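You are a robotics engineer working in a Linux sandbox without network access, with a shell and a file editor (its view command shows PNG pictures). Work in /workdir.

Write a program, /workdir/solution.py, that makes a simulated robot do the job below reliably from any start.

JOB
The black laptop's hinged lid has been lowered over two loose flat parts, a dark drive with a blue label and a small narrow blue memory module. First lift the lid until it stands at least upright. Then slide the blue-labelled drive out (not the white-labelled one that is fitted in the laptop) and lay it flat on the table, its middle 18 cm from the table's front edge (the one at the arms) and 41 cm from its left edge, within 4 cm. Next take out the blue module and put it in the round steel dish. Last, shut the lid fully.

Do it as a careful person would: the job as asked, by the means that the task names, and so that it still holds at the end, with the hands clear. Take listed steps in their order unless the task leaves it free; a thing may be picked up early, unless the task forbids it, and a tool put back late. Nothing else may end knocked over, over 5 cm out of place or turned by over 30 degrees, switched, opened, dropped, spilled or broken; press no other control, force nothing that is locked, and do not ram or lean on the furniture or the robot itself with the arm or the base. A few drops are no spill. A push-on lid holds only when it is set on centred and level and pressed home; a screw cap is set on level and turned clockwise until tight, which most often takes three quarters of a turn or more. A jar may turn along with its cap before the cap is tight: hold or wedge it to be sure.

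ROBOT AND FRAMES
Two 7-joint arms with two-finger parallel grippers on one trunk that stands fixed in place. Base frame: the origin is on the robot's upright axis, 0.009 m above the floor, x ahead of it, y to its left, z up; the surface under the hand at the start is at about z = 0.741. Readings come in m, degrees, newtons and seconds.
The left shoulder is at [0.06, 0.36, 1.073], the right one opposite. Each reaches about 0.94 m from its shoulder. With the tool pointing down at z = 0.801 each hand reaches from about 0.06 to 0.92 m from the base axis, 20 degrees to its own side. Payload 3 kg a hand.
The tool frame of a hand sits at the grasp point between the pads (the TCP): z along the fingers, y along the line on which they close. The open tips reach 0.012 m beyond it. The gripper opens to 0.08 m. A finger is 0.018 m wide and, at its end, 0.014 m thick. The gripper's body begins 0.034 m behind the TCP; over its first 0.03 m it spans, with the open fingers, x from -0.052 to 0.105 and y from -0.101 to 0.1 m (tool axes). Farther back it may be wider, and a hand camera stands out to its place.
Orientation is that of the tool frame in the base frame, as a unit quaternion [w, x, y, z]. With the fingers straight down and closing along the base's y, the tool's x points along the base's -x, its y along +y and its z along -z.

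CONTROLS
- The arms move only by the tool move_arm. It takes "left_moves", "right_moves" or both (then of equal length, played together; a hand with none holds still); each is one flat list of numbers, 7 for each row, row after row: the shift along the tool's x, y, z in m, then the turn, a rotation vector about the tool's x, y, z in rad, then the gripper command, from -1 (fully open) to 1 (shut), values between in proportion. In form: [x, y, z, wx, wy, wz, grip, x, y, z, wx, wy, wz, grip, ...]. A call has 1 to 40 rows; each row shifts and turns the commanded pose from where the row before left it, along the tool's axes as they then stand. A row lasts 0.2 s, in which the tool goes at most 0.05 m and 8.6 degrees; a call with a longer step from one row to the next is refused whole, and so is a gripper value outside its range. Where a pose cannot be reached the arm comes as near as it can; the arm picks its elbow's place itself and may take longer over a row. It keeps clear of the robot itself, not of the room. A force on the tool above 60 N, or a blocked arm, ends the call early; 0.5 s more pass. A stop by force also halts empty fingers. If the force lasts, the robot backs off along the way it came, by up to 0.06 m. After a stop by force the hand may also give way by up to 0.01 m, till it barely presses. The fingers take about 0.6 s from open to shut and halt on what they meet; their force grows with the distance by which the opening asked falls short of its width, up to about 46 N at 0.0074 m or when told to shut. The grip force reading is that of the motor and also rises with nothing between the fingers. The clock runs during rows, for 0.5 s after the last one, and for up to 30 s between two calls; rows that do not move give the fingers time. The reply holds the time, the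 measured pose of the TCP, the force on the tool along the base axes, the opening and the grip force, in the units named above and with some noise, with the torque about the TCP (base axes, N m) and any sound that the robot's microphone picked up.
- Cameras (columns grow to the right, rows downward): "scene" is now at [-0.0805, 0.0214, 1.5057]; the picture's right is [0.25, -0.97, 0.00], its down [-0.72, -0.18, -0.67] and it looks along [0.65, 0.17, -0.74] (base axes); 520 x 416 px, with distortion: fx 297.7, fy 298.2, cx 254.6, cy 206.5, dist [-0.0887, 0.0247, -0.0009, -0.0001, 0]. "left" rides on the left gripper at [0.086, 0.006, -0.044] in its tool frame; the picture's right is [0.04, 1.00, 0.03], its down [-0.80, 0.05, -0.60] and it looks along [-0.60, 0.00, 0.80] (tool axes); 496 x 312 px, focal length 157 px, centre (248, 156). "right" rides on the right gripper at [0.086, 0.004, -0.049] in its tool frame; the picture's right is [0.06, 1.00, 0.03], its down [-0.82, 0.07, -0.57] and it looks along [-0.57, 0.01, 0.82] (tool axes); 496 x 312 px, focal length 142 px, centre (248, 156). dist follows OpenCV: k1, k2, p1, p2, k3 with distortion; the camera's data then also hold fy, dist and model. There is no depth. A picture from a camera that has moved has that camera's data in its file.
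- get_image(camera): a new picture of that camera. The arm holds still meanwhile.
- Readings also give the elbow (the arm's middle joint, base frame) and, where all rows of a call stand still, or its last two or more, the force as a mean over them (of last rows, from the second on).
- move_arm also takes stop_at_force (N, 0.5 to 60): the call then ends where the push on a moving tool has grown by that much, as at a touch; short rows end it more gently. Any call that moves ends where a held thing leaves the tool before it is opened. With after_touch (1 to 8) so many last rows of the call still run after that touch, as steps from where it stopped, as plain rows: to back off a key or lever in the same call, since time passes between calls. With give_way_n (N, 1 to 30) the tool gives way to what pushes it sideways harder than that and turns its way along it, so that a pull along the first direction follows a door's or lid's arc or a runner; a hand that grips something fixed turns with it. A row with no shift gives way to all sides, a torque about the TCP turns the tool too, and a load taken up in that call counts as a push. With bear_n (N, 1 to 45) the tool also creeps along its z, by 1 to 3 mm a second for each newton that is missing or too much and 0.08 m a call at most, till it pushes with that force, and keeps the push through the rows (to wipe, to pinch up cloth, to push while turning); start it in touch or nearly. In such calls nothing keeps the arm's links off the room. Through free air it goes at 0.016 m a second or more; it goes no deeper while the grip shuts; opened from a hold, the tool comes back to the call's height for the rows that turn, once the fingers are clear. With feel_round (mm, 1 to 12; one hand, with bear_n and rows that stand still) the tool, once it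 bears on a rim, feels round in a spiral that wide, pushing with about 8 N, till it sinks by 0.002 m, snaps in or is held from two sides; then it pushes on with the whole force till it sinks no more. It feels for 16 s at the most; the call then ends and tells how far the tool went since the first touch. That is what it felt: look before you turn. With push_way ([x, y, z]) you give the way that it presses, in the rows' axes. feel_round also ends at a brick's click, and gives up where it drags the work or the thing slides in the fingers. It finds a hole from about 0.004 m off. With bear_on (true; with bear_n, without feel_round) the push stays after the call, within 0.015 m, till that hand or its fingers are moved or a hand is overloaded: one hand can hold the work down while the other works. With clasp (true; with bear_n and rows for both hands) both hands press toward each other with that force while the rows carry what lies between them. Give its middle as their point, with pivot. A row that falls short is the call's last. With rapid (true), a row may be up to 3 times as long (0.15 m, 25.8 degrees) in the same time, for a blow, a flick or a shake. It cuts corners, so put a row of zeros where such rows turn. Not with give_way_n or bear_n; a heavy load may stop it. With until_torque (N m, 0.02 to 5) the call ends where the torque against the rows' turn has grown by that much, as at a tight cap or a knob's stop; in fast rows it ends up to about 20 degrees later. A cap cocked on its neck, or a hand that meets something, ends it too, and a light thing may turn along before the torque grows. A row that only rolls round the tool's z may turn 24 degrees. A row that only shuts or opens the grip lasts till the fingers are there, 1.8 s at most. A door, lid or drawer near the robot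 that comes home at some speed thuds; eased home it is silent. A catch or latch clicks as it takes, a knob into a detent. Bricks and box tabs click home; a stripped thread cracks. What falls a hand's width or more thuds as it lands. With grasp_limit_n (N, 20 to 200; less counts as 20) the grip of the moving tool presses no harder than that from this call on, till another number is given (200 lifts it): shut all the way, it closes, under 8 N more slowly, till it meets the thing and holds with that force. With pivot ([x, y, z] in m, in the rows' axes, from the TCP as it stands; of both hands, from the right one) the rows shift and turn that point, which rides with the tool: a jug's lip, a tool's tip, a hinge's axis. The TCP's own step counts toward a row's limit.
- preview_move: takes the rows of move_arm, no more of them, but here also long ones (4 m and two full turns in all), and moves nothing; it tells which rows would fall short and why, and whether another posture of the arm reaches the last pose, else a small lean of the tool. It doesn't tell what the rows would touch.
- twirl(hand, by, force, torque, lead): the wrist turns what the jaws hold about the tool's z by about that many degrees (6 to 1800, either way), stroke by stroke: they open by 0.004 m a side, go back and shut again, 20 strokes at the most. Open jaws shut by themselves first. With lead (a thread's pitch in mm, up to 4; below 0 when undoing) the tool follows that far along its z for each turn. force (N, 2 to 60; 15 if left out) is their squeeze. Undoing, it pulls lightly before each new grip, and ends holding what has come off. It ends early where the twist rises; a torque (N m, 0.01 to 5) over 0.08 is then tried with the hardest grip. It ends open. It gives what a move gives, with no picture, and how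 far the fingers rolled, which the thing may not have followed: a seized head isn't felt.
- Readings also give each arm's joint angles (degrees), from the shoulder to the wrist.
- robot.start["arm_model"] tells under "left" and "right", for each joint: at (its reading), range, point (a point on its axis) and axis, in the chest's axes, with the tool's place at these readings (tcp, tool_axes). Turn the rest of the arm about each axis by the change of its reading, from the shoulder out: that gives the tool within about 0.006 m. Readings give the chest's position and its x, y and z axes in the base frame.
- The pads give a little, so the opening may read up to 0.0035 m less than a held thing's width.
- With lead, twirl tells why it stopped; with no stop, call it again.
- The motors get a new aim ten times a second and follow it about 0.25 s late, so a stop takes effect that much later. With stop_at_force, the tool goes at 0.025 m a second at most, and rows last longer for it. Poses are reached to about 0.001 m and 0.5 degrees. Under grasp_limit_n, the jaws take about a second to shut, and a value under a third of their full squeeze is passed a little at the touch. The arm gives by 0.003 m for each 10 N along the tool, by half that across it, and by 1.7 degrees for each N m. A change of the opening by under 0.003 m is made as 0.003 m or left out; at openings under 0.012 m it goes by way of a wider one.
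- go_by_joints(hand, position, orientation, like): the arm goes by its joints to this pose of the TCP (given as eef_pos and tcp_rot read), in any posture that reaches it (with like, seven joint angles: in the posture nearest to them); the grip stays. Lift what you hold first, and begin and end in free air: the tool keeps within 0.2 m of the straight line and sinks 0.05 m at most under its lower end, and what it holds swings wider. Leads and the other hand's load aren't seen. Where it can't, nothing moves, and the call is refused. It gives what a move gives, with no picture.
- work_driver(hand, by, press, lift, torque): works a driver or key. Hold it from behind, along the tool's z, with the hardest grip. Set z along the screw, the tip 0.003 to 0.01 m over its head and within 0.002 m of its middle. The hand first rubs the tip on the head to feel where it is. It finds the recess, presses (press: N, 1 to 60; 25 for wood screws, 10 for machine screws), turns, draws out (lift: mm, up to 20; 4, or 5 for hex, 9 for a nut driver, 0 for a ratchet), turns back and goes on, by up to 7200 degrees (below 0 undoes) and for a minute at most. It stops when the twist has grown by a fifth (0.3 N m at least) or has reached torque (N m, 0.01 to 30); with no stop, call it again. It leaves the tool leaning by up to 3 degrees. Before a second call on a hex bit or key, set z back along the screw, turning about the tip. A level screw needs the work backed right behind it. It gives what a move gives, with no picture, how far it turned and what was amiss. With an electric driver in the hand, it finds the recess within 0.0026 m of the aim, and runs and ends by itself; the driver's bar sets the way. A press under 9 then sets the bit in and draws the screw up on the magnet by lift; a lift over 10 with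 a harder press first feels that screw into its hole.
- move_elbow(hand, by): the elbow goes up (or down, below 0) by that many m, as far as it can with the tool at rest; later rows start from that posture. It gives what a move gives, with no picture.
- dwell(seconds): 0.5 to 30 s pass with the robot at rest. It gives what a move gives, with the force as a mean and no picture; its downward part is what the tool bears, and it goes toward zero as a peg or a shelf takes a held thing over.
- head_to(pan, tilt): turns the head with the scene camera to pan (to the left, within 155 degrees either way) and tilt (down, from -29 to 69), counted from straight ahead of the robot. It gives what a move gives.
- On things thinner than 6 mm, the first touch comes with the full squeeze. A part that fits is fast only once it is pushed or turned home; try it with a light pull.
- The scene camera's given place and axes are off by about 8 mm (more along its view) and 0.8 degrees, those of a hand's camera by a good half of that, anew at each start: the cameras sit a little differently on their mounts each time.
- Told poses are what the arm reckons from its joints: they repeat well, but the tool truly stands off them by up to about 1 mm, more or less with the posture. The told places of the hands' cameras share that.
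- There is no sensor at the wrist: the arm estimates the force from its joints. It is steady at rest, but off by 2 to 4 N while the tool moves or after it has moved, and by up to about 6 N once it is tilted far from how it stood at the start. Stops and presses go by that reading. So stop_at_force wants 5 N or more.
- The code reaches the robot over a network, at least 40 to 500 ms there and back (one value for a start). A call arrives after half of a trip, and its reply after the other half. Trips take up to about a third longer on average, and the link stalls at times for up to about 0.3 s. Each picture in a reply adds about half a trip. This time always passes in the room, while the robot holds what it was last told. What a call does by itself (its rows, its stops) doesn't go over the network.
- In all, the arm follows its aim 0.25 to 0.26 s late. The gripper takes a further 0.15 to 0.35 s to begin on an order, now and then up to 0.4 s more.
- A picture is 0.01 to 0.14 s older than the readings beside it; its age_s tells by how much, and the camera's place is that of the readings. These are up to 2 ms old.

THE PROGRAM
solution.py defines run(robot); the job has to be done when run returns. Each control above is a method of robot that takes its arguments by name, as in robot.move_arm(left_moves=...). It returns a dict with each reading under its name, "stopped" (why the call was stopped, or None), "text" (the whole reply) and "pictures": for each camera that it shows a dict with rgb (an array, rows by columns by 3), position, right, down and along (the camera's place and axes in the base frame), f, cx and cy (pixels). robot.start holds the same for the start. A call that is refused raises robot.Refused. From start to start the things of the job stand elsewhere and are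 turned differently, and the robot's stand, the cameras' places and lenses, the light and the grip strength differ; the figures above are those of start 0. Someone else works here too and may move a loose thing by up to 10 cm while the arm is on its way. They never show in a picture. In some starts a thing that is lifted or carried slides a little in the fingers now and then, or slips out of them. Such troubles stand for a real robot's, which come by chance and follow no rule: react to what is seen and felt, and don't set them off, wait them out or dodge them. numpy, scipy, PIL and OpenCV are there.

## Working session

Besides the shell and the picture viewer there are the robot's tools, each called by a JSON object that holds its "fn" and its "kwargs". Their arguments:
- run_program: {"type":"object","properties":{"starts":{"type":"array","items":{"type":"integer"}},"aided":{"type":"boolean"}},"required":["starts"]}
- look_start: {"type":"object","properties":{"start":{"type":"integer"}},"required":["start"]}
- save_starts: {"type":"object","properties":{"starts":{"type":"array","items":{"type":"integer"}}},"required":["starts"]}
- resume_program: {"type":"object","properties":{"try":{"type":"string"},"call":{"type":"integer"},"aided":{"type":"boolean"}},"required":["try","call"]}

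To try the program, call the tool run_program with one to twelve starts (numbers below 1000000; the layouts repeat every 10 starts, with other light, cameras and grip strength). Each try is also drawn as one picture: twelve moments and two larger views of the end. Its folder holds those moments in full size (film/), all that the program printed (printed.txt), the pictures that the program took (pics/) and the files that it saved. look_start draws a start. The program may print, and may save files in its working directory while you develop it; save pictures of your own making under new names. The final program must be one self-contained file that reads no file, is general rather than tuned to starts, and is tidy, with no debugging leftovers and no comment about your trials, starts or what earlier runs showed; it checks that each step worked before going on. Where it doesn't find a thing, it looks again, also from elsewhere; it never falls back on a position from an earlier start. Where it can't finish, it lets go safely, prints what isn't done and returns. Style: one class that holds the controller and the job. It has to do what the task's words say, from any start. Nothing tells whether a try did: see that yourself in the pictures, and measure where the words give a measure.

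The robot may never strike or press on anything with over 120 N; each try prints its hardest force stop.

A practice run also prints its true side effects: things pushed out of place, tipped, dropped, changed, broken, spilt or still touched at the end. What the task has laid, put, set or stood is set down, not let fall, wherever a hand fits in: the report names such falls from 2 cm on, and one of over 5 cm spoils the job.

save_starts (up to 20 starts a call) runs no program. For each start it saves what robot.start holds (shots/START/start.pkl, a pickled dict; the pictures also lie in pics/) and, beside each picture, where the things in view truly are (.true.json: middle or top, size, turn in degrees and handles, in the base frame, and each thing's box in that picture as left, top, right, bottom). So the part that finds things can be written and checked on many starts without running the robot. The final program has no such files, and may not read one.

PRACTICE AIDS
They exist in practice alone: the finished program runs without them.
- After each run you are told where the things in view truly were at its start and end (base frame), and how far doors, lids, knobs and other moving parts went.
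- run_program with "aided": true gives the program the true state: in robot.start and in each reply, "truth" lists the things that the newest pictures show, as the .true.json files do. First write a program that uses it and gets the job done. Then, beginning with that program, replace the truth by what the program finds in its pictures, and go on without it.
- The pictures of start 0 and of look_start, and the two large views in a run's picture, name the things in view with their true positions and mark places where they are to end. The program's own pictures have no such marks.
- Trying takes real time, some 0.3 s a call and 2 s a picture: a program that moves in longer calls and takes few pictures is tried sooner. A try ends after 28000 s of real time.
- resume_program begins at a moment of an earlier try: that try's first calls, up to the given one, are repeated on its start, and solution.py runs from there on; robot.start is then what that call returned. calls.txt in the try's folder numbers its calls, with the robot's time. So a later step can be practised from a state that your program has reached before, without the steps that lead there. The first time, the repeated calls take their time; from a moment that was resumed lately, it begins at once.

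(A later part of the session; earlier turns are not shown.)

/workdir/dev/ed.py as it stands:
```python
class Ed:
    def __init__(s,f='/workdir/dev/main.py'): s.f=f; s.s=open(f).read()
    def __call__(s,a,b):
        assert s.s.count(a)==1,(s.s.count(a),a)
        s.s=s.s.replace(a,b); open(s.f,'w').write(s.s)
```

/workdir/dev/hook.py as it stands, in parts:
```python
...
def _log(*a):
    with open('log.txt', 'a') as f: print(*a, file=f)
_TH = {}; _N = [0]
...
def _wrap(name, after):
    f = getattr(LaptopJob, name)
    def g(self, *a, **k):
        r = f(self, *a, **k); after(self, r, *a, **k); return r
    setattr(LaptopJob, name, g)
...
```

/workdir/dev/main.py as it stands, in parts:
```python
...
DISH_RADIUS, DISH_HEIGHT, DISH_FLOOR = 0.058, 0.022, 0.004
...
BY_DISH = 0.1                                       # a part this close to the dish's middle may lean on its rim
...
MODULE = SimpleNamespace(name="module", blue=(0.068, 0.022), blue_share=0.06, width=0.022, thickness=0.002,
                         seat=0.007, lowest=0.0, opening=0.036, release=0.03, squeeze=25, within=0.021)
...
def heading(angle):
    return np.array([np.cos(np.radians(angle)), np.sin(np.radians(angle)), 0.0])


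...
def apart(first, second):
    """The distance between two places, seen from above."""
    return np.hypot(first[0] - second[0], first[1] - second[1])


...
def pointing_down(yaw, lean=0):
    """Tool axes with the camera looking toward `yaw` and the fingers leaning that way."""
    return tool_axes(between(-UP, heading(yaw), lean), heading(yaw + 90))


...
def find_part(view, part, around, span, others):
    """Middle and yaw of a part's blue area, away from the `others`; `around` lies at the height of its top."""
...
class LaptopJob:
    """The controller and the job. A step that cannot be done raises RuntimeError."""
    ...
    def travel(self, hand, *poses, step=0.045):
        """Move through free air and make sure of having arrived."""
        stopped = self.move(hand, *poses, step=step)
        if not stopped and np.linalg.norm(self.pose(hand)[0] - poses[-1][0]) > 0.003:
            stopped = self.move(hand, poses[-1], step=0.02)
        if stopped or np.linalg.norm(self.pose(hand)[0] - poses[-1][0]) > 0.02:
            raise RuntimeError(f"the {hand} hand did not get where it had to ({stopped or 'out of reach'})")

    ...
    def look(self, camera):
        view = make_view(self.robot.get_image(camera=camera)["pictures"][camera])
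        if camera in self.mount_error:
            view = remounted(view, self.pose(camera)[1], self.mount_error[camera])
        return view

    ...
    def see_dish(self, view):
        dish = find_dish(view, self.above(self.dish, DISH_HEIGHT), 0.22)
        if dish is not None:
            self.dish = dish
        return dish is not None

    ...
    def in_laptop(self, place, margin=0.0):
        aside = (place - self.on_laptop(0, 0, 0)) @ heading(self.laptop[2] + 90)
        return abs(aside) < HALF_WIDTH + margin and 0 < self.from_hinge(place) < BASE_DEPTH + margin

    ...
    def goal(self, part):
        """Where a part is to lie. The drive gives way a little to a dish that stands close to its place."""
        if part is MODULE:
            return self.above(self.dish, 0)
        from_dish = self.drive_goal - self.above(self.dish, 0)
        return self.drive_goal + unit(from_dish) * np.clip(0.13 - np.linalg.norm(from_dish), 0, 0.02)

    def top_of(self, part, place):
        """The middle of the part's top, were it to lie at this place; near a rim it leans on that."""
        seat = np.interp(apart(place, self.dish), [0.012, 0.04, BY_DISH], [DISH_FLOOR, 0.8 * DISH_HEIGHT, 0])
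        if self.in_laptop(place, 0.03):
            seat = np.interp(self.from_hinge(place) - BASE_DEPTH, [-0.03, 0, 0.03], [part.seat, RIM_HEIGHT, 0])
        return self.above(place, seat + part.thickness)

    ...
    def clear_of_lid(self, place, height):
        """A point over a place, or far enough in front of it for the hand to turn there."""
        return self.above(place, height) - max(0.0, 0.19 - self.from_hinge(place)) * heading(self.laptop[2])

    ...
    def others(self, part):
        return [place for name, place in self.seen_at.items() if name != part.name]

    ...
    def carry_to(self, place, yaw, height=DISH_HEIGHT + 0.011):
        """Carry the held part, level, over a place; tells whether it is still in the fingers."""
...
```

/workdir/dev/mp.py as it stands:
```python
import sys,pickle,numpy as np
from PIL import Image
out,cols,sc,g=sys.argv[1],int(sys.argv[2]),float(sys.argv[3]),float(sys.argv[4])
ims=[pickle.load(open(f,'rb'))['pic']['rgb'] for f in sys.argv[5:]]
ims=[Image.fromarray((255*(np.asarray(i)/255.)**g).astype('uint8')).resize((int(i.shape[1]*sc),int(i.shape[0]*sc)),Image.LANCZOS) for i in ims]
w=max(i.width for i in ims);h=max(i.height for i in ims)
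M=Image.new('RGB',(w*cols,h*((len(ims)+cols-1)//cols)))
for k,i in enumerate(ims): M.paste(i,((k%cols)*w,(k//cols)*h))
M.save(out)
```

```bash
cd /workdir && sed -n 560,1100p dev/main.py
```

```text
                self.mount_error[hand] = error
                return
        raise RuntimeError(f"the {hand} camera did not make out its fingers")

    def measure_table_edges(self, hand, guess):
        for from_front, from_left, height in ((0.13, 0.2, 0.28), (0.08, 0.14, 0.34), (0.16, 0.25, 0.36)):
            self.travel(hand, (self.on_table(guess, from_front, from_left, height), pointing_down(guess[2], -25)))
            view = self.look(hand)
            corner = fit_table(view, guess, self.table)
            if corner is not None:
                self.drive_goal = self.on_table(corner, DRIVE_FROM_FRONT, DRIVE_FROM_LEFT)
                self.see_dish(view)
                return
        raise RuntimeError("the table's edges were not found")

    def see_dish(self, view):
        dish = find_dish(view, self.above(self.dish, DISH_HEIGHT), 0.22)
        if dish is not None:
            self.dish = dish
        return dish is not None

    # ------------------------------------------------------------ the laptop

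    def on_laptop(self, from_hinge, to_left, height):
        yaw = self.laptop[2]
        return self.above(self.laptop, height) - from_hinge * heading(yaw) + to_left * heading(yaw + 90)

    def from_hinge(self, place):
        return (self.on_laptop(0, 0, 0) - place) @ heading(self.laptop[2])

    def in_laptop(self, place, margin=0.0):
        aside = (place - self.on_laptop(0, 0, 0)) @ heading(self.laptop[2] + 90)
        return abs(aside) < HALF_WIDTH + margin and 0 < self.from_hinge(place) < BASE_DEPTH + margin

    def near_and_far_hand(self):
        return sorted(SIDE, key=lambda hand: apart(SHOULDER[hand], self.on_laptop(0, 0.1 * SIDE[hand], 0)))

    def ready_pose(self, hand):
        """Above and beside the laptop on the hand's side: clear of the lid, with the whole laptop in view."""
        return self.on_laptop(0.18, 0.27 * SIDE[hand], 0.27), self.lid_pose(hand, 0, 0, 15)[1]

    def lid_pose(self, hand, angle, overlap, lean, aside=0.065, slant=24, outside=False, away=0.0):
        """The open hand astride the lid's free edge, `aside` from its middle, with the lid at `angle`.

        The lower finger reaches `overlap` under the edge or, with `outside`, the upper one over it. The hand
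        comes in at a slant from its own side, so that it acts close to the hand that pins the base.
        """
        back, left = heading(self.laptop[2]), heading(self.laptop[2] + 90)
        fingers, upper = between(-UP, back, lean), between(-UP, back, lean + 90)
        along_lid = between(-back, UP, angle)
        sign = 1 if outside else -1
        edge = self.on_laptop(0, aside * SIDE[hand], HINGE_HEIGHT) + LID_LENGTH * along_lid
        edge += outside * LID_THICKNESS * between(-back, UP, angle + 90)
        edge_on_pad = sign * (lean + angle - 90) > 0
        tip = edge + overlap * (fingers if edge_on_pad else -along_lid)
        fingers = between(fingers, -SIDE[hand] * left, slant)
        return tip - (TIP + away) * fingers - sign * OPEN / 2 * upper, tool_axes(fingers, SIDE[hand] * upper)

    def inspect_laptop(self):
        """Measure the laptop's place and lid angle afresh; leaves the near hand ready, the far one at rest."""
        near, far = self.near_and_far_hand()
        self.rest(far)
        for lift in (0.0, 0.05, 0.1):
            position, axes = self.ready_pose(near)
            self.opening[near] = OPEN
            self.travel(near, (position + lift * (UP - heading(self.laptop[2])), axes))
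            view = self.look(near)
            laptop = search_laptop(view, self.laptop, self.table, 0.03, 0, range(0, 121, 8))
            if laptop is None:
                laptop = search_laptop(view, self.laptop, self.table, 0.12, 30, range(0, 121, 12))
            if laptop is not None:
                self.laptop = laptop
                return near, far
        raise RuntimeError("the laptop was not found again")

    def confirm_laptop(self, hand):
        """Refine the laptop's place from close by; tells whether it still stands where it was."""
        laptop, share = fit_laptop(self.look(hand), self.laptop, self.table, 0.3)
        if share < 0.25 or apart(laptop, self.laptop) > 0.015 or abs(laptop[2] - self.laptop[2]) > 4:
            return False
        self.laptop[:3] = laptop[:3]
        return True

    def pin(self, hand, spot):
        """Reach in low, camera on top, and keep the fingers pressed on the base; tells whether they are."""
        def over_base(from_hinge, height, lean=spot.lean):
            back, left = heading(self.laptop[2]), heading(self.laptop[2] + 90)
            toward_other_hand = Rotation.from_rotvec(np.radians(3) * SIDE[hand] * back).as_matrix()
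            axes = toward_other_hand @ tool_axes(between(-UP, back, lean), -left)
            return self.on_laptop(from_hinge, 0, TIP + height), axes

        self.change_posture(hand, over_base(0.3, 0.18, RIM.lean), CAMERA_UP_POSTURE)
        self.travel(hand, over_base(0.246, 0.045))
        if not self.confirm_laptop(hand):
            return False
        self.opening[hand] = spot.opening
        way_in = over_base(spot.from_hinge + 0.005, 0.028), over_base(spot.from_hinge, spot.height + 0.008)
        self.travel(hand, *way_in, step=0.015)
        if not self.touch_down(hand, spot.height - 0.012) or abs(self.tip_height(hand) - spot.height) > 0.005:
            return False
        return not self.bear_down(hand, PIN_FORCE, bear_on=True)

    def bear_down(self, hand, force, **options):
        way = self.pose(hand)[1].T @ between(-UP, -heading(self.laptop[2]), 12)
        return self.stand(hand, 10, bear_n=force, push_way=way.tolist(), **options)

    def unpin(self, hand):
        """Take the load off the arm, which has given under it, and draw the fingers out over the rim."""
        back = heading(self.laptop[2])
        if self.force(hand)[2] > 15:
            self.bear_down(hand, 5)
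        for _ in range(5):
            if self.tip_height(hand) > RIM_HEIGHT + 0.007:
                break
            self.shift(hand, 0.01 * UP, step=0.005)
        self.shift(hand, 0.005 * UP - 0.05 * back)
        self.shift(hand, 0.03 * UP - 0.06 * back, step=0.04)
        self.shift(hand, 0.12 * UP + 0.12 * SIDE[hand] * heading(self.laptop[2] + 90), step=0.04)
        self.opening[hand] = OPEN
        self.change_posture(hand, self.rest_pose(hand), USUAL_POSTURE)

    def ease(self, hand):
        """Give way to the force on the hand until little of it is left."""
        for _ in range(4):
            if np.linalg.norm(self.force(hand)) > 9:
                self.shift(hand, GIVE * self.force(hand), step=0.008)

    def swing_lid(self, hand, pinning, pose_at, start, end):
        """Lead the lid from one angle to another, and on by as much as the arms give under the load.

        Tells whether it got there; it stops should the base get away from the pinning hand.
        """
        pinned_at = self.pose(pinning)[0]
        rows = self.rows(hand, [pose_at(angle) for angle in np.linspace(start, end, 8)], step=0.008)
        for piece in np.array_split(rows, 1 + len(rows) // 8):
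            if self.play(hand, piece) or self.pose(pinning)[0][2] < pinned_at[2] - 0.005:
                self.ease(hand)
                return False
        way = between(UP, heading(self.laptop[2]), end)
        for _ in range(3):
            lag = (pose_at(end)[0] - self.pose(hand)[0] + self.pose(pinning)[0] - pinned_at) @ way
            if abs(lag) < 0.004 or self.shift(hand, np.clip(lag, -0.03, 0.03) * way, step=0.008):
                break
        self.lid_force = np.linalg.norm(self.force(hand))
        self.ease(hand)
        return True

    def leave_lid(self, hand, outside=False):
        """Take the finger off the lid, draw the hand back along its fingers and go to the ready pose."""
        position, axes = self.pose(hand)
        eased = position + (0.012 if outside else -0.012) * SIDE[hand] * axes[:, 1]
        self.move(hand, (eased, axes), (eased - 0.05 * axes[:, 2], axes), step=0.015)
        self.travel(hand, self.ready_pose(hand))

    def raise_lid(self, near, far):
        """Raise the lid half way by its corner, beside the pinning hand, and then on from nearer its middle.

        At first the finger draws out as it goes, so its drag lifts; later it slides in and holds the hinge down.
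        """
        def under_lid(angle, aside=0.065, away=0.0):
            overlap = np.interp(angle, [10, HALF_OPEN, WIDE_OPEN], [0.02, 0.012, 0.016])
            lean = np.interp(angle, [10, HALF_OPEN, WIDE_OPEN], [47, 45, 54])
            return self.lid_pose(near, angle, overlap, lean, aside, away=away)

        def under_corner(angle, away=0.0):
            return under_lid(angle, 0.125, away)

        start = self.laptop[3] - 5
        strokes = [(under_lid, start, WIDE_OPEN)]
        if start < HALF_OPEN - 8:
            strokes = [(under_corner, start, HALF_OPEN), (under_lid, HALF_OPEN - 6, WIDE_OPEN)]
        if self.pin(far, RIM):
            first_hold = strokes[0][0]
            self.travel(near, first_hold(start, away=0.06))
            if not self.move(near, first_hold(start), stop_at_force=10):
                for stroke in strokes:
                    if not self.swing_lid(near, far, *stroke):
                        break
            self.leave_lid(near)
        self.unpin(far)

    def open_lid(self):
        for tries_left in range(5, -1, -1):
            near, far = self.inspect_laptop()
            if self.laptop[3] > UPRIGHT + (3 if tries_left > 2 else 1):
                return
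            if tries_left:
                self.raise_lid(near, far)
        raise RuntimeError(f"the lid stands at only {self.laptop[3]:.0f} degrees")

    def lower_lid(self, near, far):
        """Draw the lid down until it is nearly shut. While it stands steep, the base has to be pinned."""
        def on_lid(angle, away=0.0):
            lean, slant = np.interp(angle, [15, 45, 70], [5, 12, 40]), np.interp(angle, [15, 45], [0, 24])
            return self.lid_pose(near, angle, 0.013, lean, 0.07, slant, outside=True, away=away)

        angle = self.laptop[3]
        steep = angle > HALF_OPEN + 10
        if steep and not self.pin(far, FLOOR):
            self.unpin(far)
            return
        self.travel(near, on_lid(angle + 8, away=0.05))
        self.move(near, on_lid(angle + 8), step=0.012)
        if steep:
            if not self.swing_lid(near, far, on_lid, angle, HALF_OPEN + 4):
                self.leave_lid(near, outside=True)
                self.unpin(far)
                return
            self.unpin(far)
            angle = HALF_OPEN
        self.shift(near, -GIVE * self.lid_force * UP, step=0.008)       # load the arm first, or it drags the base
        self.move(near, *[on_lid(lower) for lower in np.linspace(angle, 8, 10)], step=0.01)
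        self.shift(near, 0.09 * UP)

    def press_lid(self, hand):
        """Press the nearly shut lid at its edge until it gives no more; tells whether it then lies on the base."""
        def over_edge(angle, height):
            from_hinge, risen, _ = LID_LENGTH * heading(angle)
            place = self.on_laptop(from_hinge - 0.006, 0.06 * SIDE[hand], SHUT_HEIGHT + risen + TIP + height)
            return place, pointing_down(self.laptop[2])

        self.opening[hand] = 0.0
        self.travel(hand, *[over_edge(max(self.laptop[3], 0), height) for height in (0.08, 0.025)])
        self.move(hand, over_edge(max(self.laptop[3], 2), 0), over_edge(2, 0), step=0.004)
        self.move(hand, over_edge(0, -0.002), step=CREEP)
        for _ in range(10):
            before = self.tip_height(hand)
            if np.linalg.norm(self.force(hand)) > 50:
                break
            self.shift(hand, -0.003 * UP, step=CREEP)
            if before - 0.001 < self.tip_height(hand) < SHUT_HEIGHT + 0.003:
                break
        shut = -0.005 < self.tip_height(hand) - SHUT_HEIGHT < 0.003
        self.shift(hand, 0.09 * UP)
        return shut

    def shut_lid(self):
        for _ in range(7):
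            near, far = self.inspect_laptop()
            if self.laptop[3] > NEARLY_SHUT:
                self.lower_lid(near, far)
            elif self.press_lid(near):
                self.inspect_laptop()
                if self.laptop[3] < NEARLY_SHUT / 2:
                    return
        raise RuntimeError(f"the lid did not go home; it stands at about {self.laptop[3]:.0f} degrees")

    # ------------------------------------------------------------ the loose parts

    def goal(self, part):
        """Where a part is to lie. The drive gives way a little to a dish that stands close to its place."""
        if part is MODULE:
            return self.above(self.dish, 0)
        from_dish = self.drive_goal - self.above(self.dish, 0)
        return self.drive_goal + unit(from_dish) * np.clip(0.13 - np.linalg.norm(from_dish), 0, 0.02)

    def top_of(self, part, place):
        """The middle of the part's top, were it to lie at this place; near a rim it leans on that."""
        seat = np.interp(apart(place, self.dish), [0.012, 0.04, BY_DISH], [DISH_FLOOR, 0.8 * DISH_HEIGHT, 0])
        if self.in_laptop(place, 0.03):
            seat = np.interp(self.from_hinge(place) - BASE_DEPTH, [-0.03, 0, 0.03], [part.seat, RIM_HEIGHT, 0])
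        return self.above(place, seat + part.thickness)

    def hand_for(self, part, place):
        """The hand that best reaches a place and the part's goal; the other one makes way."""
        hand, other = sorted(SIDE, key=lambda h: apart(SHOULDER[h], place) + 0.2 * apart(SHOULDER[h], self.goal(part)))
        self.rest(other)
        return hand

    def clear_of_lid(self, place, height):
        """A point over a place, or far enough in front of it for the hand to turn there."""
        return self.above(place, height) - max(0.0, 0.19 - self.from_hinge(place)) * heading(self.laptop[2])

    def viewpoint(self, place, height):
        """A pose from which to look at a place; what may lean on the dish is looked at from straight above."""
        yaw = self.laptop[2]
        if apart(place, self.dish) < BY_DISH:
            return self.clear_of_lid(place + 0.055 * heading(yaw), height + 0.02), pointing_down(yaw, -10)
        return self.clear_of_lid(place, height), pointing_down(yaw)

    def others(self, part):
        return [place for name, place in self.seen_at.items() if name != part.name]

    def see_part(self, hand, part, around, span):
        """Place and yaw of a part, or None. It counts as seen in the dish only if the dish is seen, too."""
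        view = self.look(hand)
        dish_seen = self.see_dish(view)
        found = find_part(view, part, self.top_of(part, around), span, self.others(part))
        if found is None or (apart(found[0], self.dish) < DISH_RADIUS and not dish_seen):
            return None
        if abs(self.top_of(part, found[0])[2] - found[0][2]) > 0.001:
            found = find_part(view, part, self.top_of(part, found[0]), 0.09, self.others(part)) or found
        self.seen_at[part.name] = found[0]
        return found

    def seek(self, part):
        """Look for a part round where it last was, then over the laptop and the table; gives place and yaw."""
        def round_about(place, radius, height):
            return [(place + radius * heading(self.laptop[2] + way), height) for way in (180, 0, -90, 90)]

        last = self.seen_at.get(part.name)
        looks = [] if last is None else [(last, 0.08), *round_about(last, 0.06, 0.08)]
        looks += [(self.on_laptop(0.11, to_left, 0), 0.12) for to_left in (0, 0.07, -0.07)]
        looks += [(self.on_laptop(0.2, 0, 0), 0.08), (self.on_laptop(0.29, 0, 0), 0.15)]
        looks += round_about(self.goal(part), 0.09, 0.13)
        for place, height in looks:
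            hand = self.hand_for(part, place)
            self.travel(hand, self.viewpoint(place, 0.15), self.viewpoint(place, height))
            found = self.see_part(hand, part, place, 0.22)
            if found is not None:
                return found
        raise RuntimeError(f"the {part.name} was not found")

    def grasp_pose(self, place, yaw, lean, height):
        """The hand astride a part that lies along `yaw`, with the finger tips at `height`."""
        axes = pointing_down(yaw, lean)
        return self.above(place - TIP * axes[:, 2], height + TIP), axes

    def lean_to_reach(self, hand, place, yaw):
        """The least lean along the part with which the hand reaches it with some reserve."""
        farther = place + 0.006 * unit(self.above(place, 0) - self.above(SHOULDER[hand], 0))
        for lean in range(0, 26, 5):
            rows = self.rows(hand, [self.grasp_pose(farther, yaw, lean, height) for height in (0.05, 0)], 1, 180)
            if "fall short" not in self.robot.preview_move(**{hand + "_moves": rows.ravel().tolist()})["text"]:
                break
        return lean

    def dish_under(self, place, yaw, alongs, acrosses):
        """The greatest height of the dish under points along and across a line through a place."""
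        radii = [apart(place + along * heading(yaw) + side * across * heading(yaw + 90), self.dish)
                 for along, across, side in product(alongs, acrosses, (-1, 1))]
        return np.interp(radii, *DISH_PROFILE, right=0).max()

    def dish_under_fingers(self, part, place, yaw):
        return self.dish_under(place, yaw, (-0.009, 0, 0.009), np.linspace(part.width / 2, part.opening / 2 + 0.014, 4))

    def holds(self, part, place, yaw):
        """How far along a part, from its middle, the fingers get down beside it: the choices, best first."""
        alongs = np.linspace(-0.5, 0.5, 15) * part.blue[0]
        ground = np.array([self.dish_under(place, yaw, [along], [0]) for along in alongs])
        middle, slope = min(((ground - slope * alongs).max(), slope) for slope in np.linspace(-0.7, 0.7, 29))

        def blocked(finger):
            return self.in_laptop(finger, 0.011) or any(apart(finger, other) < 0.055 for other in self.others(part))

        def depth(along):
            point, aside = place + along * heading(yaw), (part.opening / 2 + 0.007) * heading(yaw + 90)
            if not self.in_laptop(place, 0.02) and (blocked(point + aside) or blocked(point - aside)):
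                return -RIM_HEIGHT
            lowest = self.dish_under_fingers(part, point, yaw)
            return min(middle + slope * along - lowest, 0.004 if lowest <= DISH_FLOOR else 0.002)

        choices = sorted((0, 0, -0.014, 0.014, -0.024, 0.024), key=depth, reverse=True)
        return [along for along in choices if depth(along) > -0.001]

    def pick(self, hand, part, place, yaw, misses):
        """Aim by the hand camera and pinch the part; after misses, at other points along it."""
        holds = self.holds(part, place, yaw)
        along = holds[misses % len(holds)]
        self.opening[hand] = part.opening
        self.travel(hand, (self.clear_of_lid(place, 0.11), pointing_down(yaw)))
        lean = self.lean_to_reach(hand, place + along * heading(yaw), yaw)
        if apart(place, self.dish) > BY_DISH:       # this slanted look misjudges a part that leans
            self.travel(hand, self.grasp_pose(place, yaw, lean, 0.045))
            found = self.see_part(hand, part, place, 0.16)
            if found is not None and apart(found[0], place) < 0.015 and abs(nearest_yaw(found[1], yaw) - yaw) < 12:
                place, yaw = found[0], nearest_yaw(found[1], yaw)
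            elif misses < 2:                        # after that, the look from farther off has to do
                return False
        point = place + along * heading(yaw)
        self.travel(hand, *[self.grasp_pose(point, yaw, lean, height) for height in (0.045, 0.026)], step=0.01)
        lowest = part.lowest if self.in_laptop(place) else -0.006
        if self.dish_under_fingers(part, point, yaw) > DISH_FLOOR:      # pressed on its rim, the dish would tip
            lowest = self.dish_under_fingers(part, point, yaw) + 0.001
        self.touch_down(hand, lowest)
        self.grip(hand, 0.0, grasp_limit_n=part.squeeze)
        self.held = SimpleNamespace(hand=hand, part=part, lean=lean, along=along, yaw=yaw)
        self.seen_at[part.name] = place
        if not self.still_holding():
            self.grip(hand, max(part.release, min(self.readings[hand + "_grip_width"] + 0.006, OPEN)))
        return self.held is not None

    def still_holding(self):
        if self.held and abs(self.readings[self.held.hand + "_grip_width"] - self.held.part.width) > 0.005:
            self.held = None
        return self.held is not None

    def carry_to(self, place, yaw, height=DISH_HEIGHT + 0.011):
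        """Carry the held part, level, over a place; tells whether it is still in the fingers."""
        held = self.held
        pose = self.grasp_pose(place + held.along * heading(yaw), yaw, held.lean, height)
        if self.move(held.hand, pose, step=0.015):
            self.stand(held.hand, 3)
        self.seen_at[held.part.name] = self.pose(held.hand)[0] - held.along * heading(yaw)
        return self.still_holding()

    def carry(self, hand, part):
        """Slide the part out low over the laptop's front rim and bring it, end first, over its goal."""
        place, back = self.seen_at[part.name], heading(self.laptop[2])
        if self.in_laptop(place):
            outside = place - (BASE_DEPTH + 0.04 - self.from_hinge(place)) * back
            if not (self.carry_to(place, self.held.yaw, RIM_HEIGHT + 0.009) and self.carry_to(outside, self.laptop[2])):
                return False
            place = outside
        elif not self.carry_to(place, self.held.yaw):
            return False
        yaw = easiest_yaw(hand, place, bearing(place - self.goal(part)))
        aim = self.goal(part)
        self.held.along *= 2 / 3                    # keeps both the fingers and the far end off the dish's wall
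        for _ in range(5):
            if not self.carry_to(aim, yaw):
                return False
            if not self.see_dish(self.look(hand)) and part is MODULE:
                aim = aim - 0.05 * heading(yaw)
            elif apart(aim, self.goal(part)) < 0.015:
                return self.carry_to(self.goal(part), yaw)
            else:
                aim = self.goal(part)
        raise RuntimeError("the dish was not found again")

    def drag(self, hand, part, place):
        """Under the shut finger tips, draw a part along the table, away from what stands too close beside it."""
        nearest = min([self.dish, *self.others(part)], key=lambda thing: apart(place, thing))
        way = heading(bearing(place - nearest))
        if self.from_hinge(place) - BASE_DEPTH < apart(place, nearest) - DISH_RADIUS:
            way = -heading(self.laptop[2])
        yaw = easiest_yaw(hand, place, bearing(way))
        self.opening[hand] = 0.0
        self.travel(hand, *[self.grasp_pose(place + 0.009 * way, yaw, 0, height) for height in (0.06, 0.028)])
        self.touch_down(hand, -0.006)
        if self.tip_height(hand) < part.thickness + 0.005:
            self.shift(hand, 0.04 * way, step=0.005, bear_n=6)
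        self.seen_at[part.name] = self.pose(hand)[0]

    def clings(self, hand, part, below):
        """Whether a part that was let go at `below` has come up again on one of the open fingers."""
        position, axes = self.pose(hand)
        view = self.look(hand)
        return (find_part(view, part, self.top_of(part, below), 0.07, []) is None
                and find_part(view, part, position + (TIP - part.thickness) * axes[:, 2], 0.07, []) is not None)

    def set_down(self, hand, part):
        """Set the held part down and let go. Should it cling to a pad, set it down again and rock it off."""
        self.touch_down(hand, -0.006)
        self.shift(hand, 0.001 * UP)                # so that the opening fingers do not drag the dish
        self.grip(hand, part.release)
        self.held = None
        position, axes = self.pose(hand)
        for rock in (5, 9, 13):
            self.move(hand, (position + 0.065 * UP, axes), step=0.02)
            if not self.clings(hand, part, position):
                break
            self.move(hand, (position + 0.01 * UP, axes), step=0.02)
            self.touch_down(hand, -0.006)
            turns = Rotation.from_euler("y", [[rock], [-rock], [0]], degrees=True).as_matrix()
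            self.move(hand, *[(position + 0.001 * UP, axes @ turn) for turn in turns])

    def bring(self, part):
        """Bring a part to its goal, taking it up anew wherever it slips, until it is seen to lie there."""
        misses = 0
        for _ in range(16):
            place, yaw = self.seek(part)
            if apart(place, self.goal(part)) < part.within:
                return
            if apart(place, self.dish) < BY_DISH:
                place, yaw = self.seek(part)        # now from straight above
            hand = self.hand_for(part, place)
            yaw = easiest_yaw(hand, place, yaw)
            if not self.holds(part, place, yaw):
                if part is MODULE and apart(place, self.dish) < 0.04:   # it lies inside, along the dish's wall
                    return
                self.drag(hand, part, place)
            elif self.pick(hand, part, place, yaw, misses):
                misses = 0
                if self.carry(hand, part):
                    self.set_down(hand, part)
            else:
                misses += 1
            self.shift(hand, (0.07 - self.tip_height(hand)) * UP)
            self.opening[hand] = OPEN
        raise RuntimeError(f"the {part.name} could not be brought to its place")

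    def check_parts(self):
        for part in (DRIVE, MODULE):
            self.bring(part)

    # ------------------------------------------------------------ the job

    def let_go(self):
        """From wherever the work has stopped: set down what is held, and draw both hands away."""
        if self.held:
            self.set_down(self.held.hand, self.held.part)
        for hand in sorted(SIDE, key=self.tip_height, reverse=True):
            position, axes = self.pose(hand)
            if apart(position, self.rest_pose(hand)[0]) < 0.02:
                continue
            if self.laptop is not None and self.in_laptop(position, 0.01) and self.tip_height(hand) < 0.02:
                self.unpin(hand)
            self.shift(hand, -0.08 * axes[:, 2])
            self.shift(hand, (0.28 - self.tip_height(hand)) * UP - 0.05 * heading(0))
            try:
                self.change_posture(hand, self.rest_pose(hand), USUAL_POSTURE)
            except (RuntimeError, self.robot.Refused) as trouble:
                print(f"The {hand} hand stays above the table: {trouble}")

    def run(self):
        steps = [("find the things", self.survey),
                 ("open the lid", self.open_lid),
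                 ("lay the drive on the table", lambda: self.bring(DRIVE)),
                 ("put the module in the dish", lambda: self.bring(MODULE)),
                 ("shut the lid", self.shut_lid),
                 ("check that both parts still lie in their places", self.check_parts),
                 ("draw the hands back", lambda: [self.rest(hand) for hand in SIDE])]
        for done, (_, step) in enumerate(steps):
            try:
                step()
            except (RuntimeError, self.robot.Refused) as trouble:
                print(f"Stopped: {trouble}. Not done: {'; '.join(name for name, _ in steps[done:])}.")
                self.let_go()
                return
        print("Done: the drive lies on the table, the module is in the dish and the lid is shut.")


def run(robot):
    LaptopJob(robot).run()
```

```bash
cd /workdir && cat dev/hook.py; cat dev/x4.py; cat dev/lg.sh; head -c 7000 runs/025_start74/printed.txt; ls runs/025_start74 | head -30
```

```text
# ---- development hook (not part of the final program)
import pickle as _pk, time as _tm
np.set_printoptions(precision=4, suppress=True, linewidth=200)
def _log(*a):
    with open('log.txt', 'a') as f: print(*a, file=f)
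_TH = {}; _N = [0]
def _truth(rep):
    for x in rep.get('truth') or []: _TH[x['name']] = x
def _lap():
    l = _TH.get('laptop screen lid')
    return None if l is None else np.array([*l['pivot'][:2], np.degrees(np.arctan2(-l['axis'][0], l['axis'][1])), l['now']])
def _wrap(name, after):
    f = getattr(LaptopJob, name)
    def g(self, *a, **k):
        r = f(self, *a, **k); after(self, r, *a, **k); return r
    setattr(LaptopJob, name, g)
def _play(s, r, h, rows, **k):
    R = s.readings; _truth(R)
    extra = [l[:150] for l in R['text'].split('\n') if not l.startswith(('left', 'right', 'time', 'chest', 'head', 'stop', 'truth'))]
    _log(f" t{R['time']} {h[0]} p{s.pose(h)[0]} tip{s.tip_height(h)*1e3:.1f} F{R[h+'_ft_force']} w{R[h+'_grip_width']}", *[x for x in k if x != 'push_way'], ('TOUCH' if 'changed by as' in r else r[:110]) if r else '', extra or '')
_wrap('play', _play)
_IMG = [None]
class _Proxy:
    def __init__(s, r): s._r = r
    def __getattr__(s, n): return getattr(s._r, n)
    def get_image(s, **k):
        _IMG[0] = s._r.get_image(**k); _truth(_IMG[0]); return _IMG[0]
def run(robot):
    _truth(robot.start)
    LaptopJob(_Proxy(robot)).run()
def _look(s, v, cam):
    R = s.readings
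    _pk.dump({'pic': _IMG[0]['pictures'][cam], 'truth': dict(_TH), 'last': {k: x for k, x in R.items() if k != 'pictures'}, 'job': {k: x for k, x in vars(s).items() if k not in ('robot', 'readings')}}, open(f'p{_N[0]:02d}_{cam}_x.pkl', 'wb')); _N[0] += 1
_wrap('look', _look)
def _e(s): return '' if _lap() is None else np.round((s.laptop - _lap()) * [1e3, 1e3, 1, 1], 1)
_wrap('inspect_laptop', lambda s, r: _log(f'inspect p{_N[0]-1}', r[0], s.laptop, 'err', _e(s), 'share', round(max(_SH[-6:]), 2)))
_wrap('confirm_laptop', lambda s, r, h: _log(f'confirm p{_N[0]-1}', r, 'err', _e(s), 'share', round(_SH[-1], 2)))
_wrap('survey', lambda s, r: _log('survey', round(s.table, 4), s.drive_goal, s.dish, _TH.get('table front strip', {}).get('top')))
_wrap('see_part', lambda s, r, h, p, *a: _log(f'see p{_N[0]-1}', p.name, r and (r[0], round(r[1], 1)), [_TH.get({'drive': 'solid state drive', 'module': 'blue memory module'}[p.name], {}).get(k) for k in ('centre', 'yaw', 'tilt')], 'dish', s.dish[:2]))
for _n in ('pin', 'swing_lid', 'press_lid', 'pick', 'carry', 'lean_to_reach'):
    _wrap(_n, lambda s, r, h, *a, _n=_n: _log(_n, h, r, f'tip{s.tip_height(h)*1e3:.1f}', s.readings[h + '_ft_force'], s.readings[h + '_grip_width']))
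_SH = []; _fl = fit_laptop
def fit_laptop(*a):
    r = _fl(*a); _SH.append(float(r[1])); return r

_VERB = False
def _state(s, tag):
    s.robot.get_image(camera='scene'); o = _TH.get('opened laptop', {})
    _log(tag, _lap().round(3), 'tilt', o.get('tilt'), 'pivz', _TH['laptop screen lid']['pivot'][2], *[f"{h[0]}{s.readings[h+'_ft_force']}={np.linalg.norm(s.readings[h+'_ft_force']):.0f} tip{s.tip_height(h)*1e3:.1f} d{s.from_hinge(s.pose(h)[0])*1e3:.0f}" for h in SIDE])
def _verb(s, r, h, *a, **k):
    if _VERB and s.laptop is not None and max(np.linalg.norm(s.readings[x + '_ft_force']) for x in SIDE) > 14: _state(s, 'S' + h[0])
_wrap('play', _verb)
_wrap('drag', lambda s, r, *a: _log('drag'))
_wrap('clings', lambda s, r, *a: r and _log('clings'))
_wrap('see_part', lambda s, r, *a: _log('   truedish', [_TH.get('steel screw dish', {}).get(k) for k in ('centre', 'yaw', 'tilt')]))


# ---- forced drops at the dish (development only)
_DROPS = {}
_ct = LaptopJob.carry_to
def _carry_to(s, place, yaw, height=DISH_HEIGHT + 0.011):
    if not _DROPS:
        g = np.random.default_rng(int(abs(s.robot.start['pictures']['scene']['f']) * 1000))
        _DROPS['drive'] = []
        _DROPS['module'] = [('dish', g.uniform(.07, .09)), ('dish', g.uniform(.048, .068)), ('dish', g.uniform(.022, .048))]
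        _log('drops', _DROPS)
    h, part = s.held.hand, s.held.part; todo = _DROPS[part.name]
    y0 = bearing(s.pose(h)[1][:, 1]) - 90; y0 = yaw + (y0 - yaw + 180) % 360 - 180
    p = s.pose(h)[0] - s.held.along * heading(y0)
    if todo and apart(p, place) > 0.012:
        kind, at = todo[0]
        for f in np.linspace(0, 1, 200):
            q = p + f * (place - p)
            if (s.from_hinge(q) > at) if kind == 'lap' else (apart(q, s.dish) < at):
                if not _ct(s, q, y0 + f * (yaw - y0), height): return False
                todo.pop(0); s.grip(h, part.opening); s.held = None; _log('drop', part.name, kind, round(at, 3)); return False
    return _ct(s, place, yaw, height)
LaptopJob.carry_to = _carry_to
#!/bin/bash
sed 's/ \[\]$//; s/stopped in row \([0-9]*\)[^:]*: the force on the tool changed by as much.*/STOP\1/; s/, /,/g; s/ q \[[^]]*\]//; s/left/L/; s/right/R/' $1/log.txt | sed "s/ \\['stops so far.*//" | sed -n "${2:-1,\$}p" | cut -c1-${3:-230}
Stopped: the module could not be brought to its place. Not done: put the module in the dish; shut the lid; check that both parts still lie in their places; draw the hands back.
calls.txt
film
film.png
log.txt
p00_scene_x.pkl
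p01_right_x.pkl
p02_left_x.pkl
p03_left_x.pkl
p04_left_x.pkl
p05_right_x.pkl
p06_left_x.pkl
p07_right_x.pkl
p08_right_x.pkl
p09_right_x.pkl
p10_right_x.pkl
p11_right_x.pkl
p12_left_x.pkl
p13_left_x.pkl
p14_left_x.pkl
p15_left_x.pkl
p16_left_x.pkl
p17_left_x.pkl
p18_left_x.pkl
p19_left_x.pkl
p20_left_x.pkl
p21_left_x.pkl
p22_left_x.pkl
p23_left_x.pkl
p24_left_x.pkl
p25_left_x.pkl
```

```bash
cd /workdir && grep -n "see p\|truedish\|drop\|survey\|pick\|carry" runs/025_start74/log.txt | sed 's/array//g; s/np.float64//g' | cut -c1-220 | head -50
```

```text
12:survey 0.749 [ 0.4577 -0.1101  0.749 ] [0.4595 0.1475 0.771 ] [0.396, -0.412, 0.748]
52:see p7 drive (([ 0.7178, -0.0975,  0.766 ]), 152.7) [[0.716, -0.098, 0.762], 63.0, 0] dish [0.4595 0.1475]
53:   truedish [[0.459, 0.146, 0.76], -21.0, 0]
57:see p8 drive (([ 0.7161, -0.0981,  0.766 ]), 153.4) [[0.716, -0.098, 0.762], 63.0, 0] dish [0.4595 0.1475]
58:   truedish [[0.459, 0.146, 0.76], -21.0, 0]
62:pick right True tip10.6 [-1.7, -1.2, 0.8] 0.0691
63:drops {'drive': [], 'module': [('dish', 0.07595962074740747), ('dish', 0.06282598682164009), ('dish', 0.044404470575954605)]}
68:carry right True tip33.9 [0.3, 0.5, -2.7] 0.0691
76:see p11 drive (([ 0.4577, -0.1104,  0.756 ]), 178.1) [[0.457, -0.11, 0.752], 88.0, 0] dish [0.4595 0.1475]
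77:   truedish [[0.459, 0.146, 0.76], -21.0, 0]
80:see p12 module (([0.7362, 0.0559, 0.758 ]), 3.6) [[0.734, 0.054, 0.757], -177.0, 2] dish [0.4595 0.1475]
81:   truedish [[0.459, 0.146, 0.76], -21.0, 0]
85:see p13 module (([0.7341, 0.0539, 0.758 ]), 3.6) [[0.734, 0.054, 0.757], -177.0, 2] dish [0.4595 0.1475]
86:   truedish [[0.459, 0.146, 0.76], -21.0, 0]
91:pick left True tip8.2 [-0.1, -0.1, 0.4] 0.021
95:carry left False tip29.7 [-0.6, 0.6, 0.5] 0.0
98:see p14 module (([0.6657, 0.0395, 0.758 ]), 15.3) [[0.663, 0.041, 0.761], -163.0, 5] dish [0.4595 0.1475]
99:   truedish [[0.459, 0.146, 0.76], -21.0, 0]
103:see p15 module (([0.665 , 0.0399, 0.758 ]), 14.5) [[0.663, 0.041, 0.761], -163.0, 5] dish [0.4595 0.1475]
104:   truedish [[0.459, 0.146, 0.76], -21.0, 0]
109:pick left True tip10.9 [0.3, -0.4, 0.4] 0.0211
114:drop module dish 0.076
115:carry left False tip33.0 [-0.4, 0.0, -0.1] 0.0361
118:see p16 module (([0.5185, 0.0818, 0.7546]), 17.7) [[0.518, 0.082, 0.75], -163.0, 0] dish [0.4595 0.1475]
119:   truedish [[0.36, 0.143, 0.76], -21.0, 0]
121:see p17 module (([0.5183, 0.0815, 0.7544]), 17.5) [[0.518, 0.082, 0.75], -163.0, 0] dish [0.4595 0.1475]
122:   truedish [[0.36, 0.143, 0.76], -21.0, 0]
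129:pick left True tip-0.3 [-0.7, 0.2, 0.3] 0.0212
133:drop module dish 0.063
134:carry left False tip33.5 [-0.9, 1.1, -0.3] 0.0362
137:see p18 module (([0.4982, 0.0967, 0.7621]), 2.6) [[0.499, 0.098, 0.75], -179.0, 0] dish [0.4595 0.1475]
138:   truedish [[0.36, 0.143, 0.76], -21.0, 0]
140:see p19 module (([0.498 , 0.0965, 0.7616]), 1.8) [[0.499, 0.098, 0.75], -179.0, 0] dish [0.4595 0.1475]
141:   truedish [[0.36, 0.143, 0.76], -21.0, 0]
148:pick left False tip24.0 [-0.9, 0.5, 1.0] 0.03
151:see p20 module (([0.4979, 0.0967, 0.7616]), 1.8) [[0.499, 0.098, 0.75], -179.0, 0] dish [0.4595 0.1475]
152:   truedish [[0.36, 0.143, 0.76], -21.0, 0]
154:see p21 module (([0.4978, 0.0964, 0.7616]), 1.4) [[0.499, 0.098, 0.75], -179.0, 0] dish [0.4595 0.1475]
155:   truedish [[0.36, 0.143, 0.76], -21.0, 0]
162:pick left False tip18.8 [-1.6, 1.5, 1.3] 0.03
165:see p22 module (([0.4978, 0.0963, 0.7616]), 1.8) [[0.499, 0.098, 0.75], -179.0, 0] dish [0.4595 0.1475]
166:   truedish [[0.36, 0.143, 0.76], -21.0, 0]
168:see p23 module (([0.498 , 0.0962, 0.7616]), 2.0) [[0.499, 0.098, 0.75], -179.0, 0] dish [0.4595 0.1475]
169:   truedish [[0.36, 0.143, 0.76], -21.0, 0]
176:pick left False tip23.1 [0.0, 0.3, 1.6] 0.03
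179:see p24 module (([0.4978, 0.0962, 0.7615]), 1.4) [[0.499, 0.098, 0.75], -179.0, 0] dish [0.4595 0.1475]
180:   truedish [[0.36, 0.143, 0.76], -21.0, 0]
182:see p25 module (([0.4978, 0.0963, 0.7615]), 1.4) [[0.499, 0.098, 0.75], -179.0, 0] dish [0.4595 0.1475]
183:   truedish [[0.36, 0.143, 0.76], -21.0, 0]
190:pick left False tip18.8 [-0.5, 0.3, 1.0] 0.03
```

```bash
cd /workdir && python dev/mp.py dev/m.png 3 1 0.8 runs/025_start74/p03_left_x.pkl runs/025_start74/p12_left_x.pkl runs/025_start74/p14_left_x.pkl runs/025_start74/p16_left_x.pkl runs/025_start74/p17_left_x.pkl runs/025_start74/p19_left_x.pkl
```

```text
(no output)
```

View /workdir/dev/m.png

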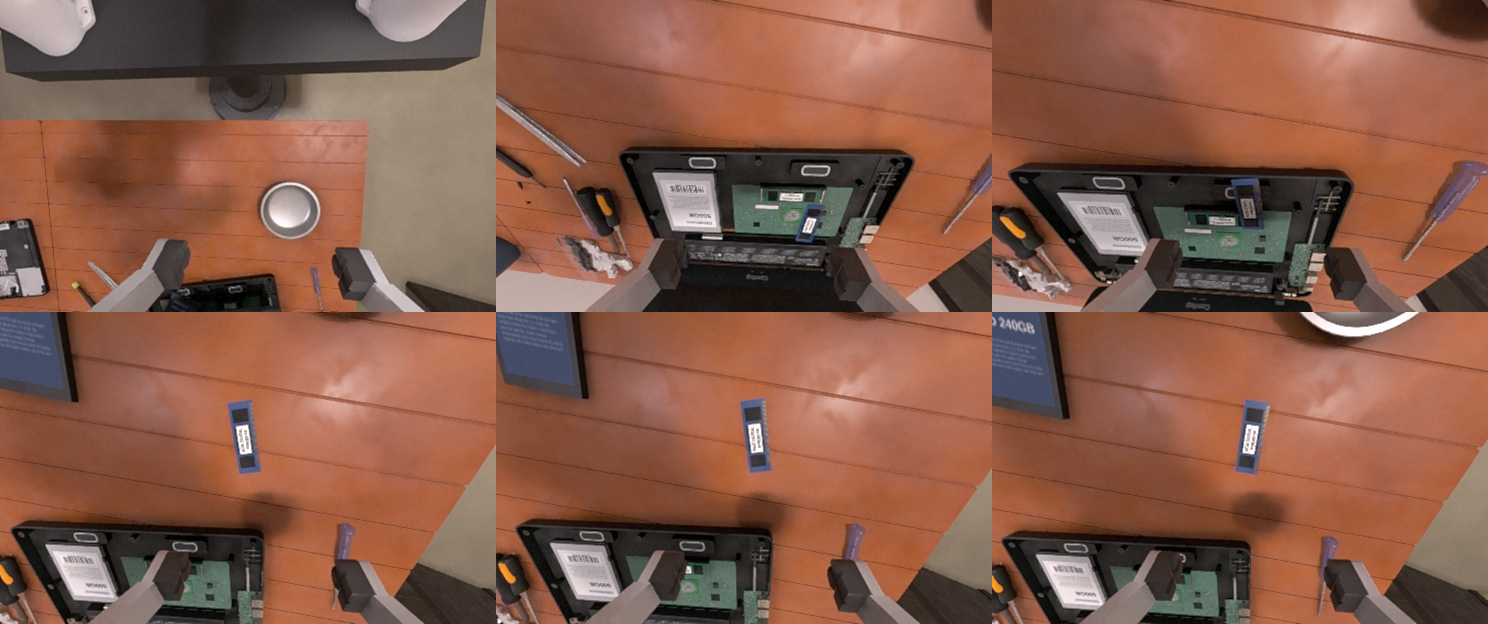

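```bash
cd /workdir && cp dev/main.py dev/main_v4.py && python - <<'EOF'
import sys; sys.path.insert(0,'/workdir/dev')
from ed import Ed
e=Ed()
e('''        """Place and yaw of a part, or None. It counts as seen in the dish only if the dish is seen, too."""
        view = self.look(hand)
        dish_seen = self.see_dish(view)
        found = find_part(view, part, self.top_of(part, around), span, self.others(part))
        if found is None or (apart(found[0], self.dish) < DISH_RADIUS and not dish_seen):
            return None
''','''        """Place and yaw of a part, or None. Where it should lie in or by the dish, that has to be seen, too."""
        view = self.look(hand)
        dish_seen = self.see_dish(view)
        found = find_part(view, part, self.top_of(part, around), span, self.others(part))
        if found is None:
            return None
        if apart(found[0], self.dish) < BY_DISH and not dish_seen:
            self.seek_dish(hand)
''')
e('''    def seek(self, part):
''','''    def seek_dish(self, hand):
        """Look for the dish from higher up, round where it last stood."""
        yaw = self.laptop[2]
        for ahead, height in ((0.0, 0.24), (-0.05, 0.3), (0.08, 0.3)):
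            self.travel(hand, (self.clear_of_lid(self.dish + ahead * heading(yaw), height), pointing_down(yaw, -25)))
            if self.see_dish(self.look(hand)):
                return
        raise RuntimeError("the dish was not found again")

    def seek(self, part):
''')
e('''        aim = self.goal(part)
        self.held.along *= 2 / 3                    # keeps both the fingers and the far end off the dish's wall
        for _ in range(5):
            if not self.carry_to(aim, yaw):
                return False
            if not self.see_dish(self.look(hand)) and part is MODULE:
                aim = aim - 0.05 * heading(yaw)
''','''        aim, ways_to_look = self.goal(part), cycle((180, 0, 90, -90))
        self.held.along *= 2 / 3                    # keeps both the fingers and the far end off the dish's wall
        for _ in range(8):
            if not self.carry_to(aim, yaw):
                return False
            if not self.see_dish(self.look(hand)) and part is MODULE:
                aim = self.goal(part) + 0.08 * heading(yaw + next(ways_to_look))
''')
e('from itertools import product','from itertools import cycle, product')
EOF
cat > dev/x5.py <<'EOF'


# ---- pretend that the dish has been moved just before the module is carried (development only)
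_ONCE = []
_cy = LaptopJob.carry
def _carry(s, h, part):
    if part is MODULE and not _ONCE:
        _ONCE.append(1)
        g = np.random.default_rng(int(abs(s.robot.start['pictures']['scene']['f']) * 1000))
        for _ in range(50):
            a, d = g.uniform(0, 360), g.uniform(0.06, 0.1)
            q = s.dish + d * heading(a)
            if not s.in_laptop(q, 0.06) and apart(q, s.drive_goal) > 0.1: break
        _log('fake', round(a), round(d, 3)); s.dish = q
    return _cy(s, h, part)
LaptopJob.carry = _carry
_wrap('see_dish', lambda s, r, v: _log(f'dishlook p{_N[0]-1}', r, s.dish[:2], _TH.get('steel screw dish', {}).get('centre')))
_wrap('seek_dish', lambda s, r, h: _log('seek_dish'))
EOF
cat dev/main.py dev/hook.py dev/x5.py > solution.py; python -c "import solution"; awk 'length>120' dev/main.py
```

```text
(no output)
```

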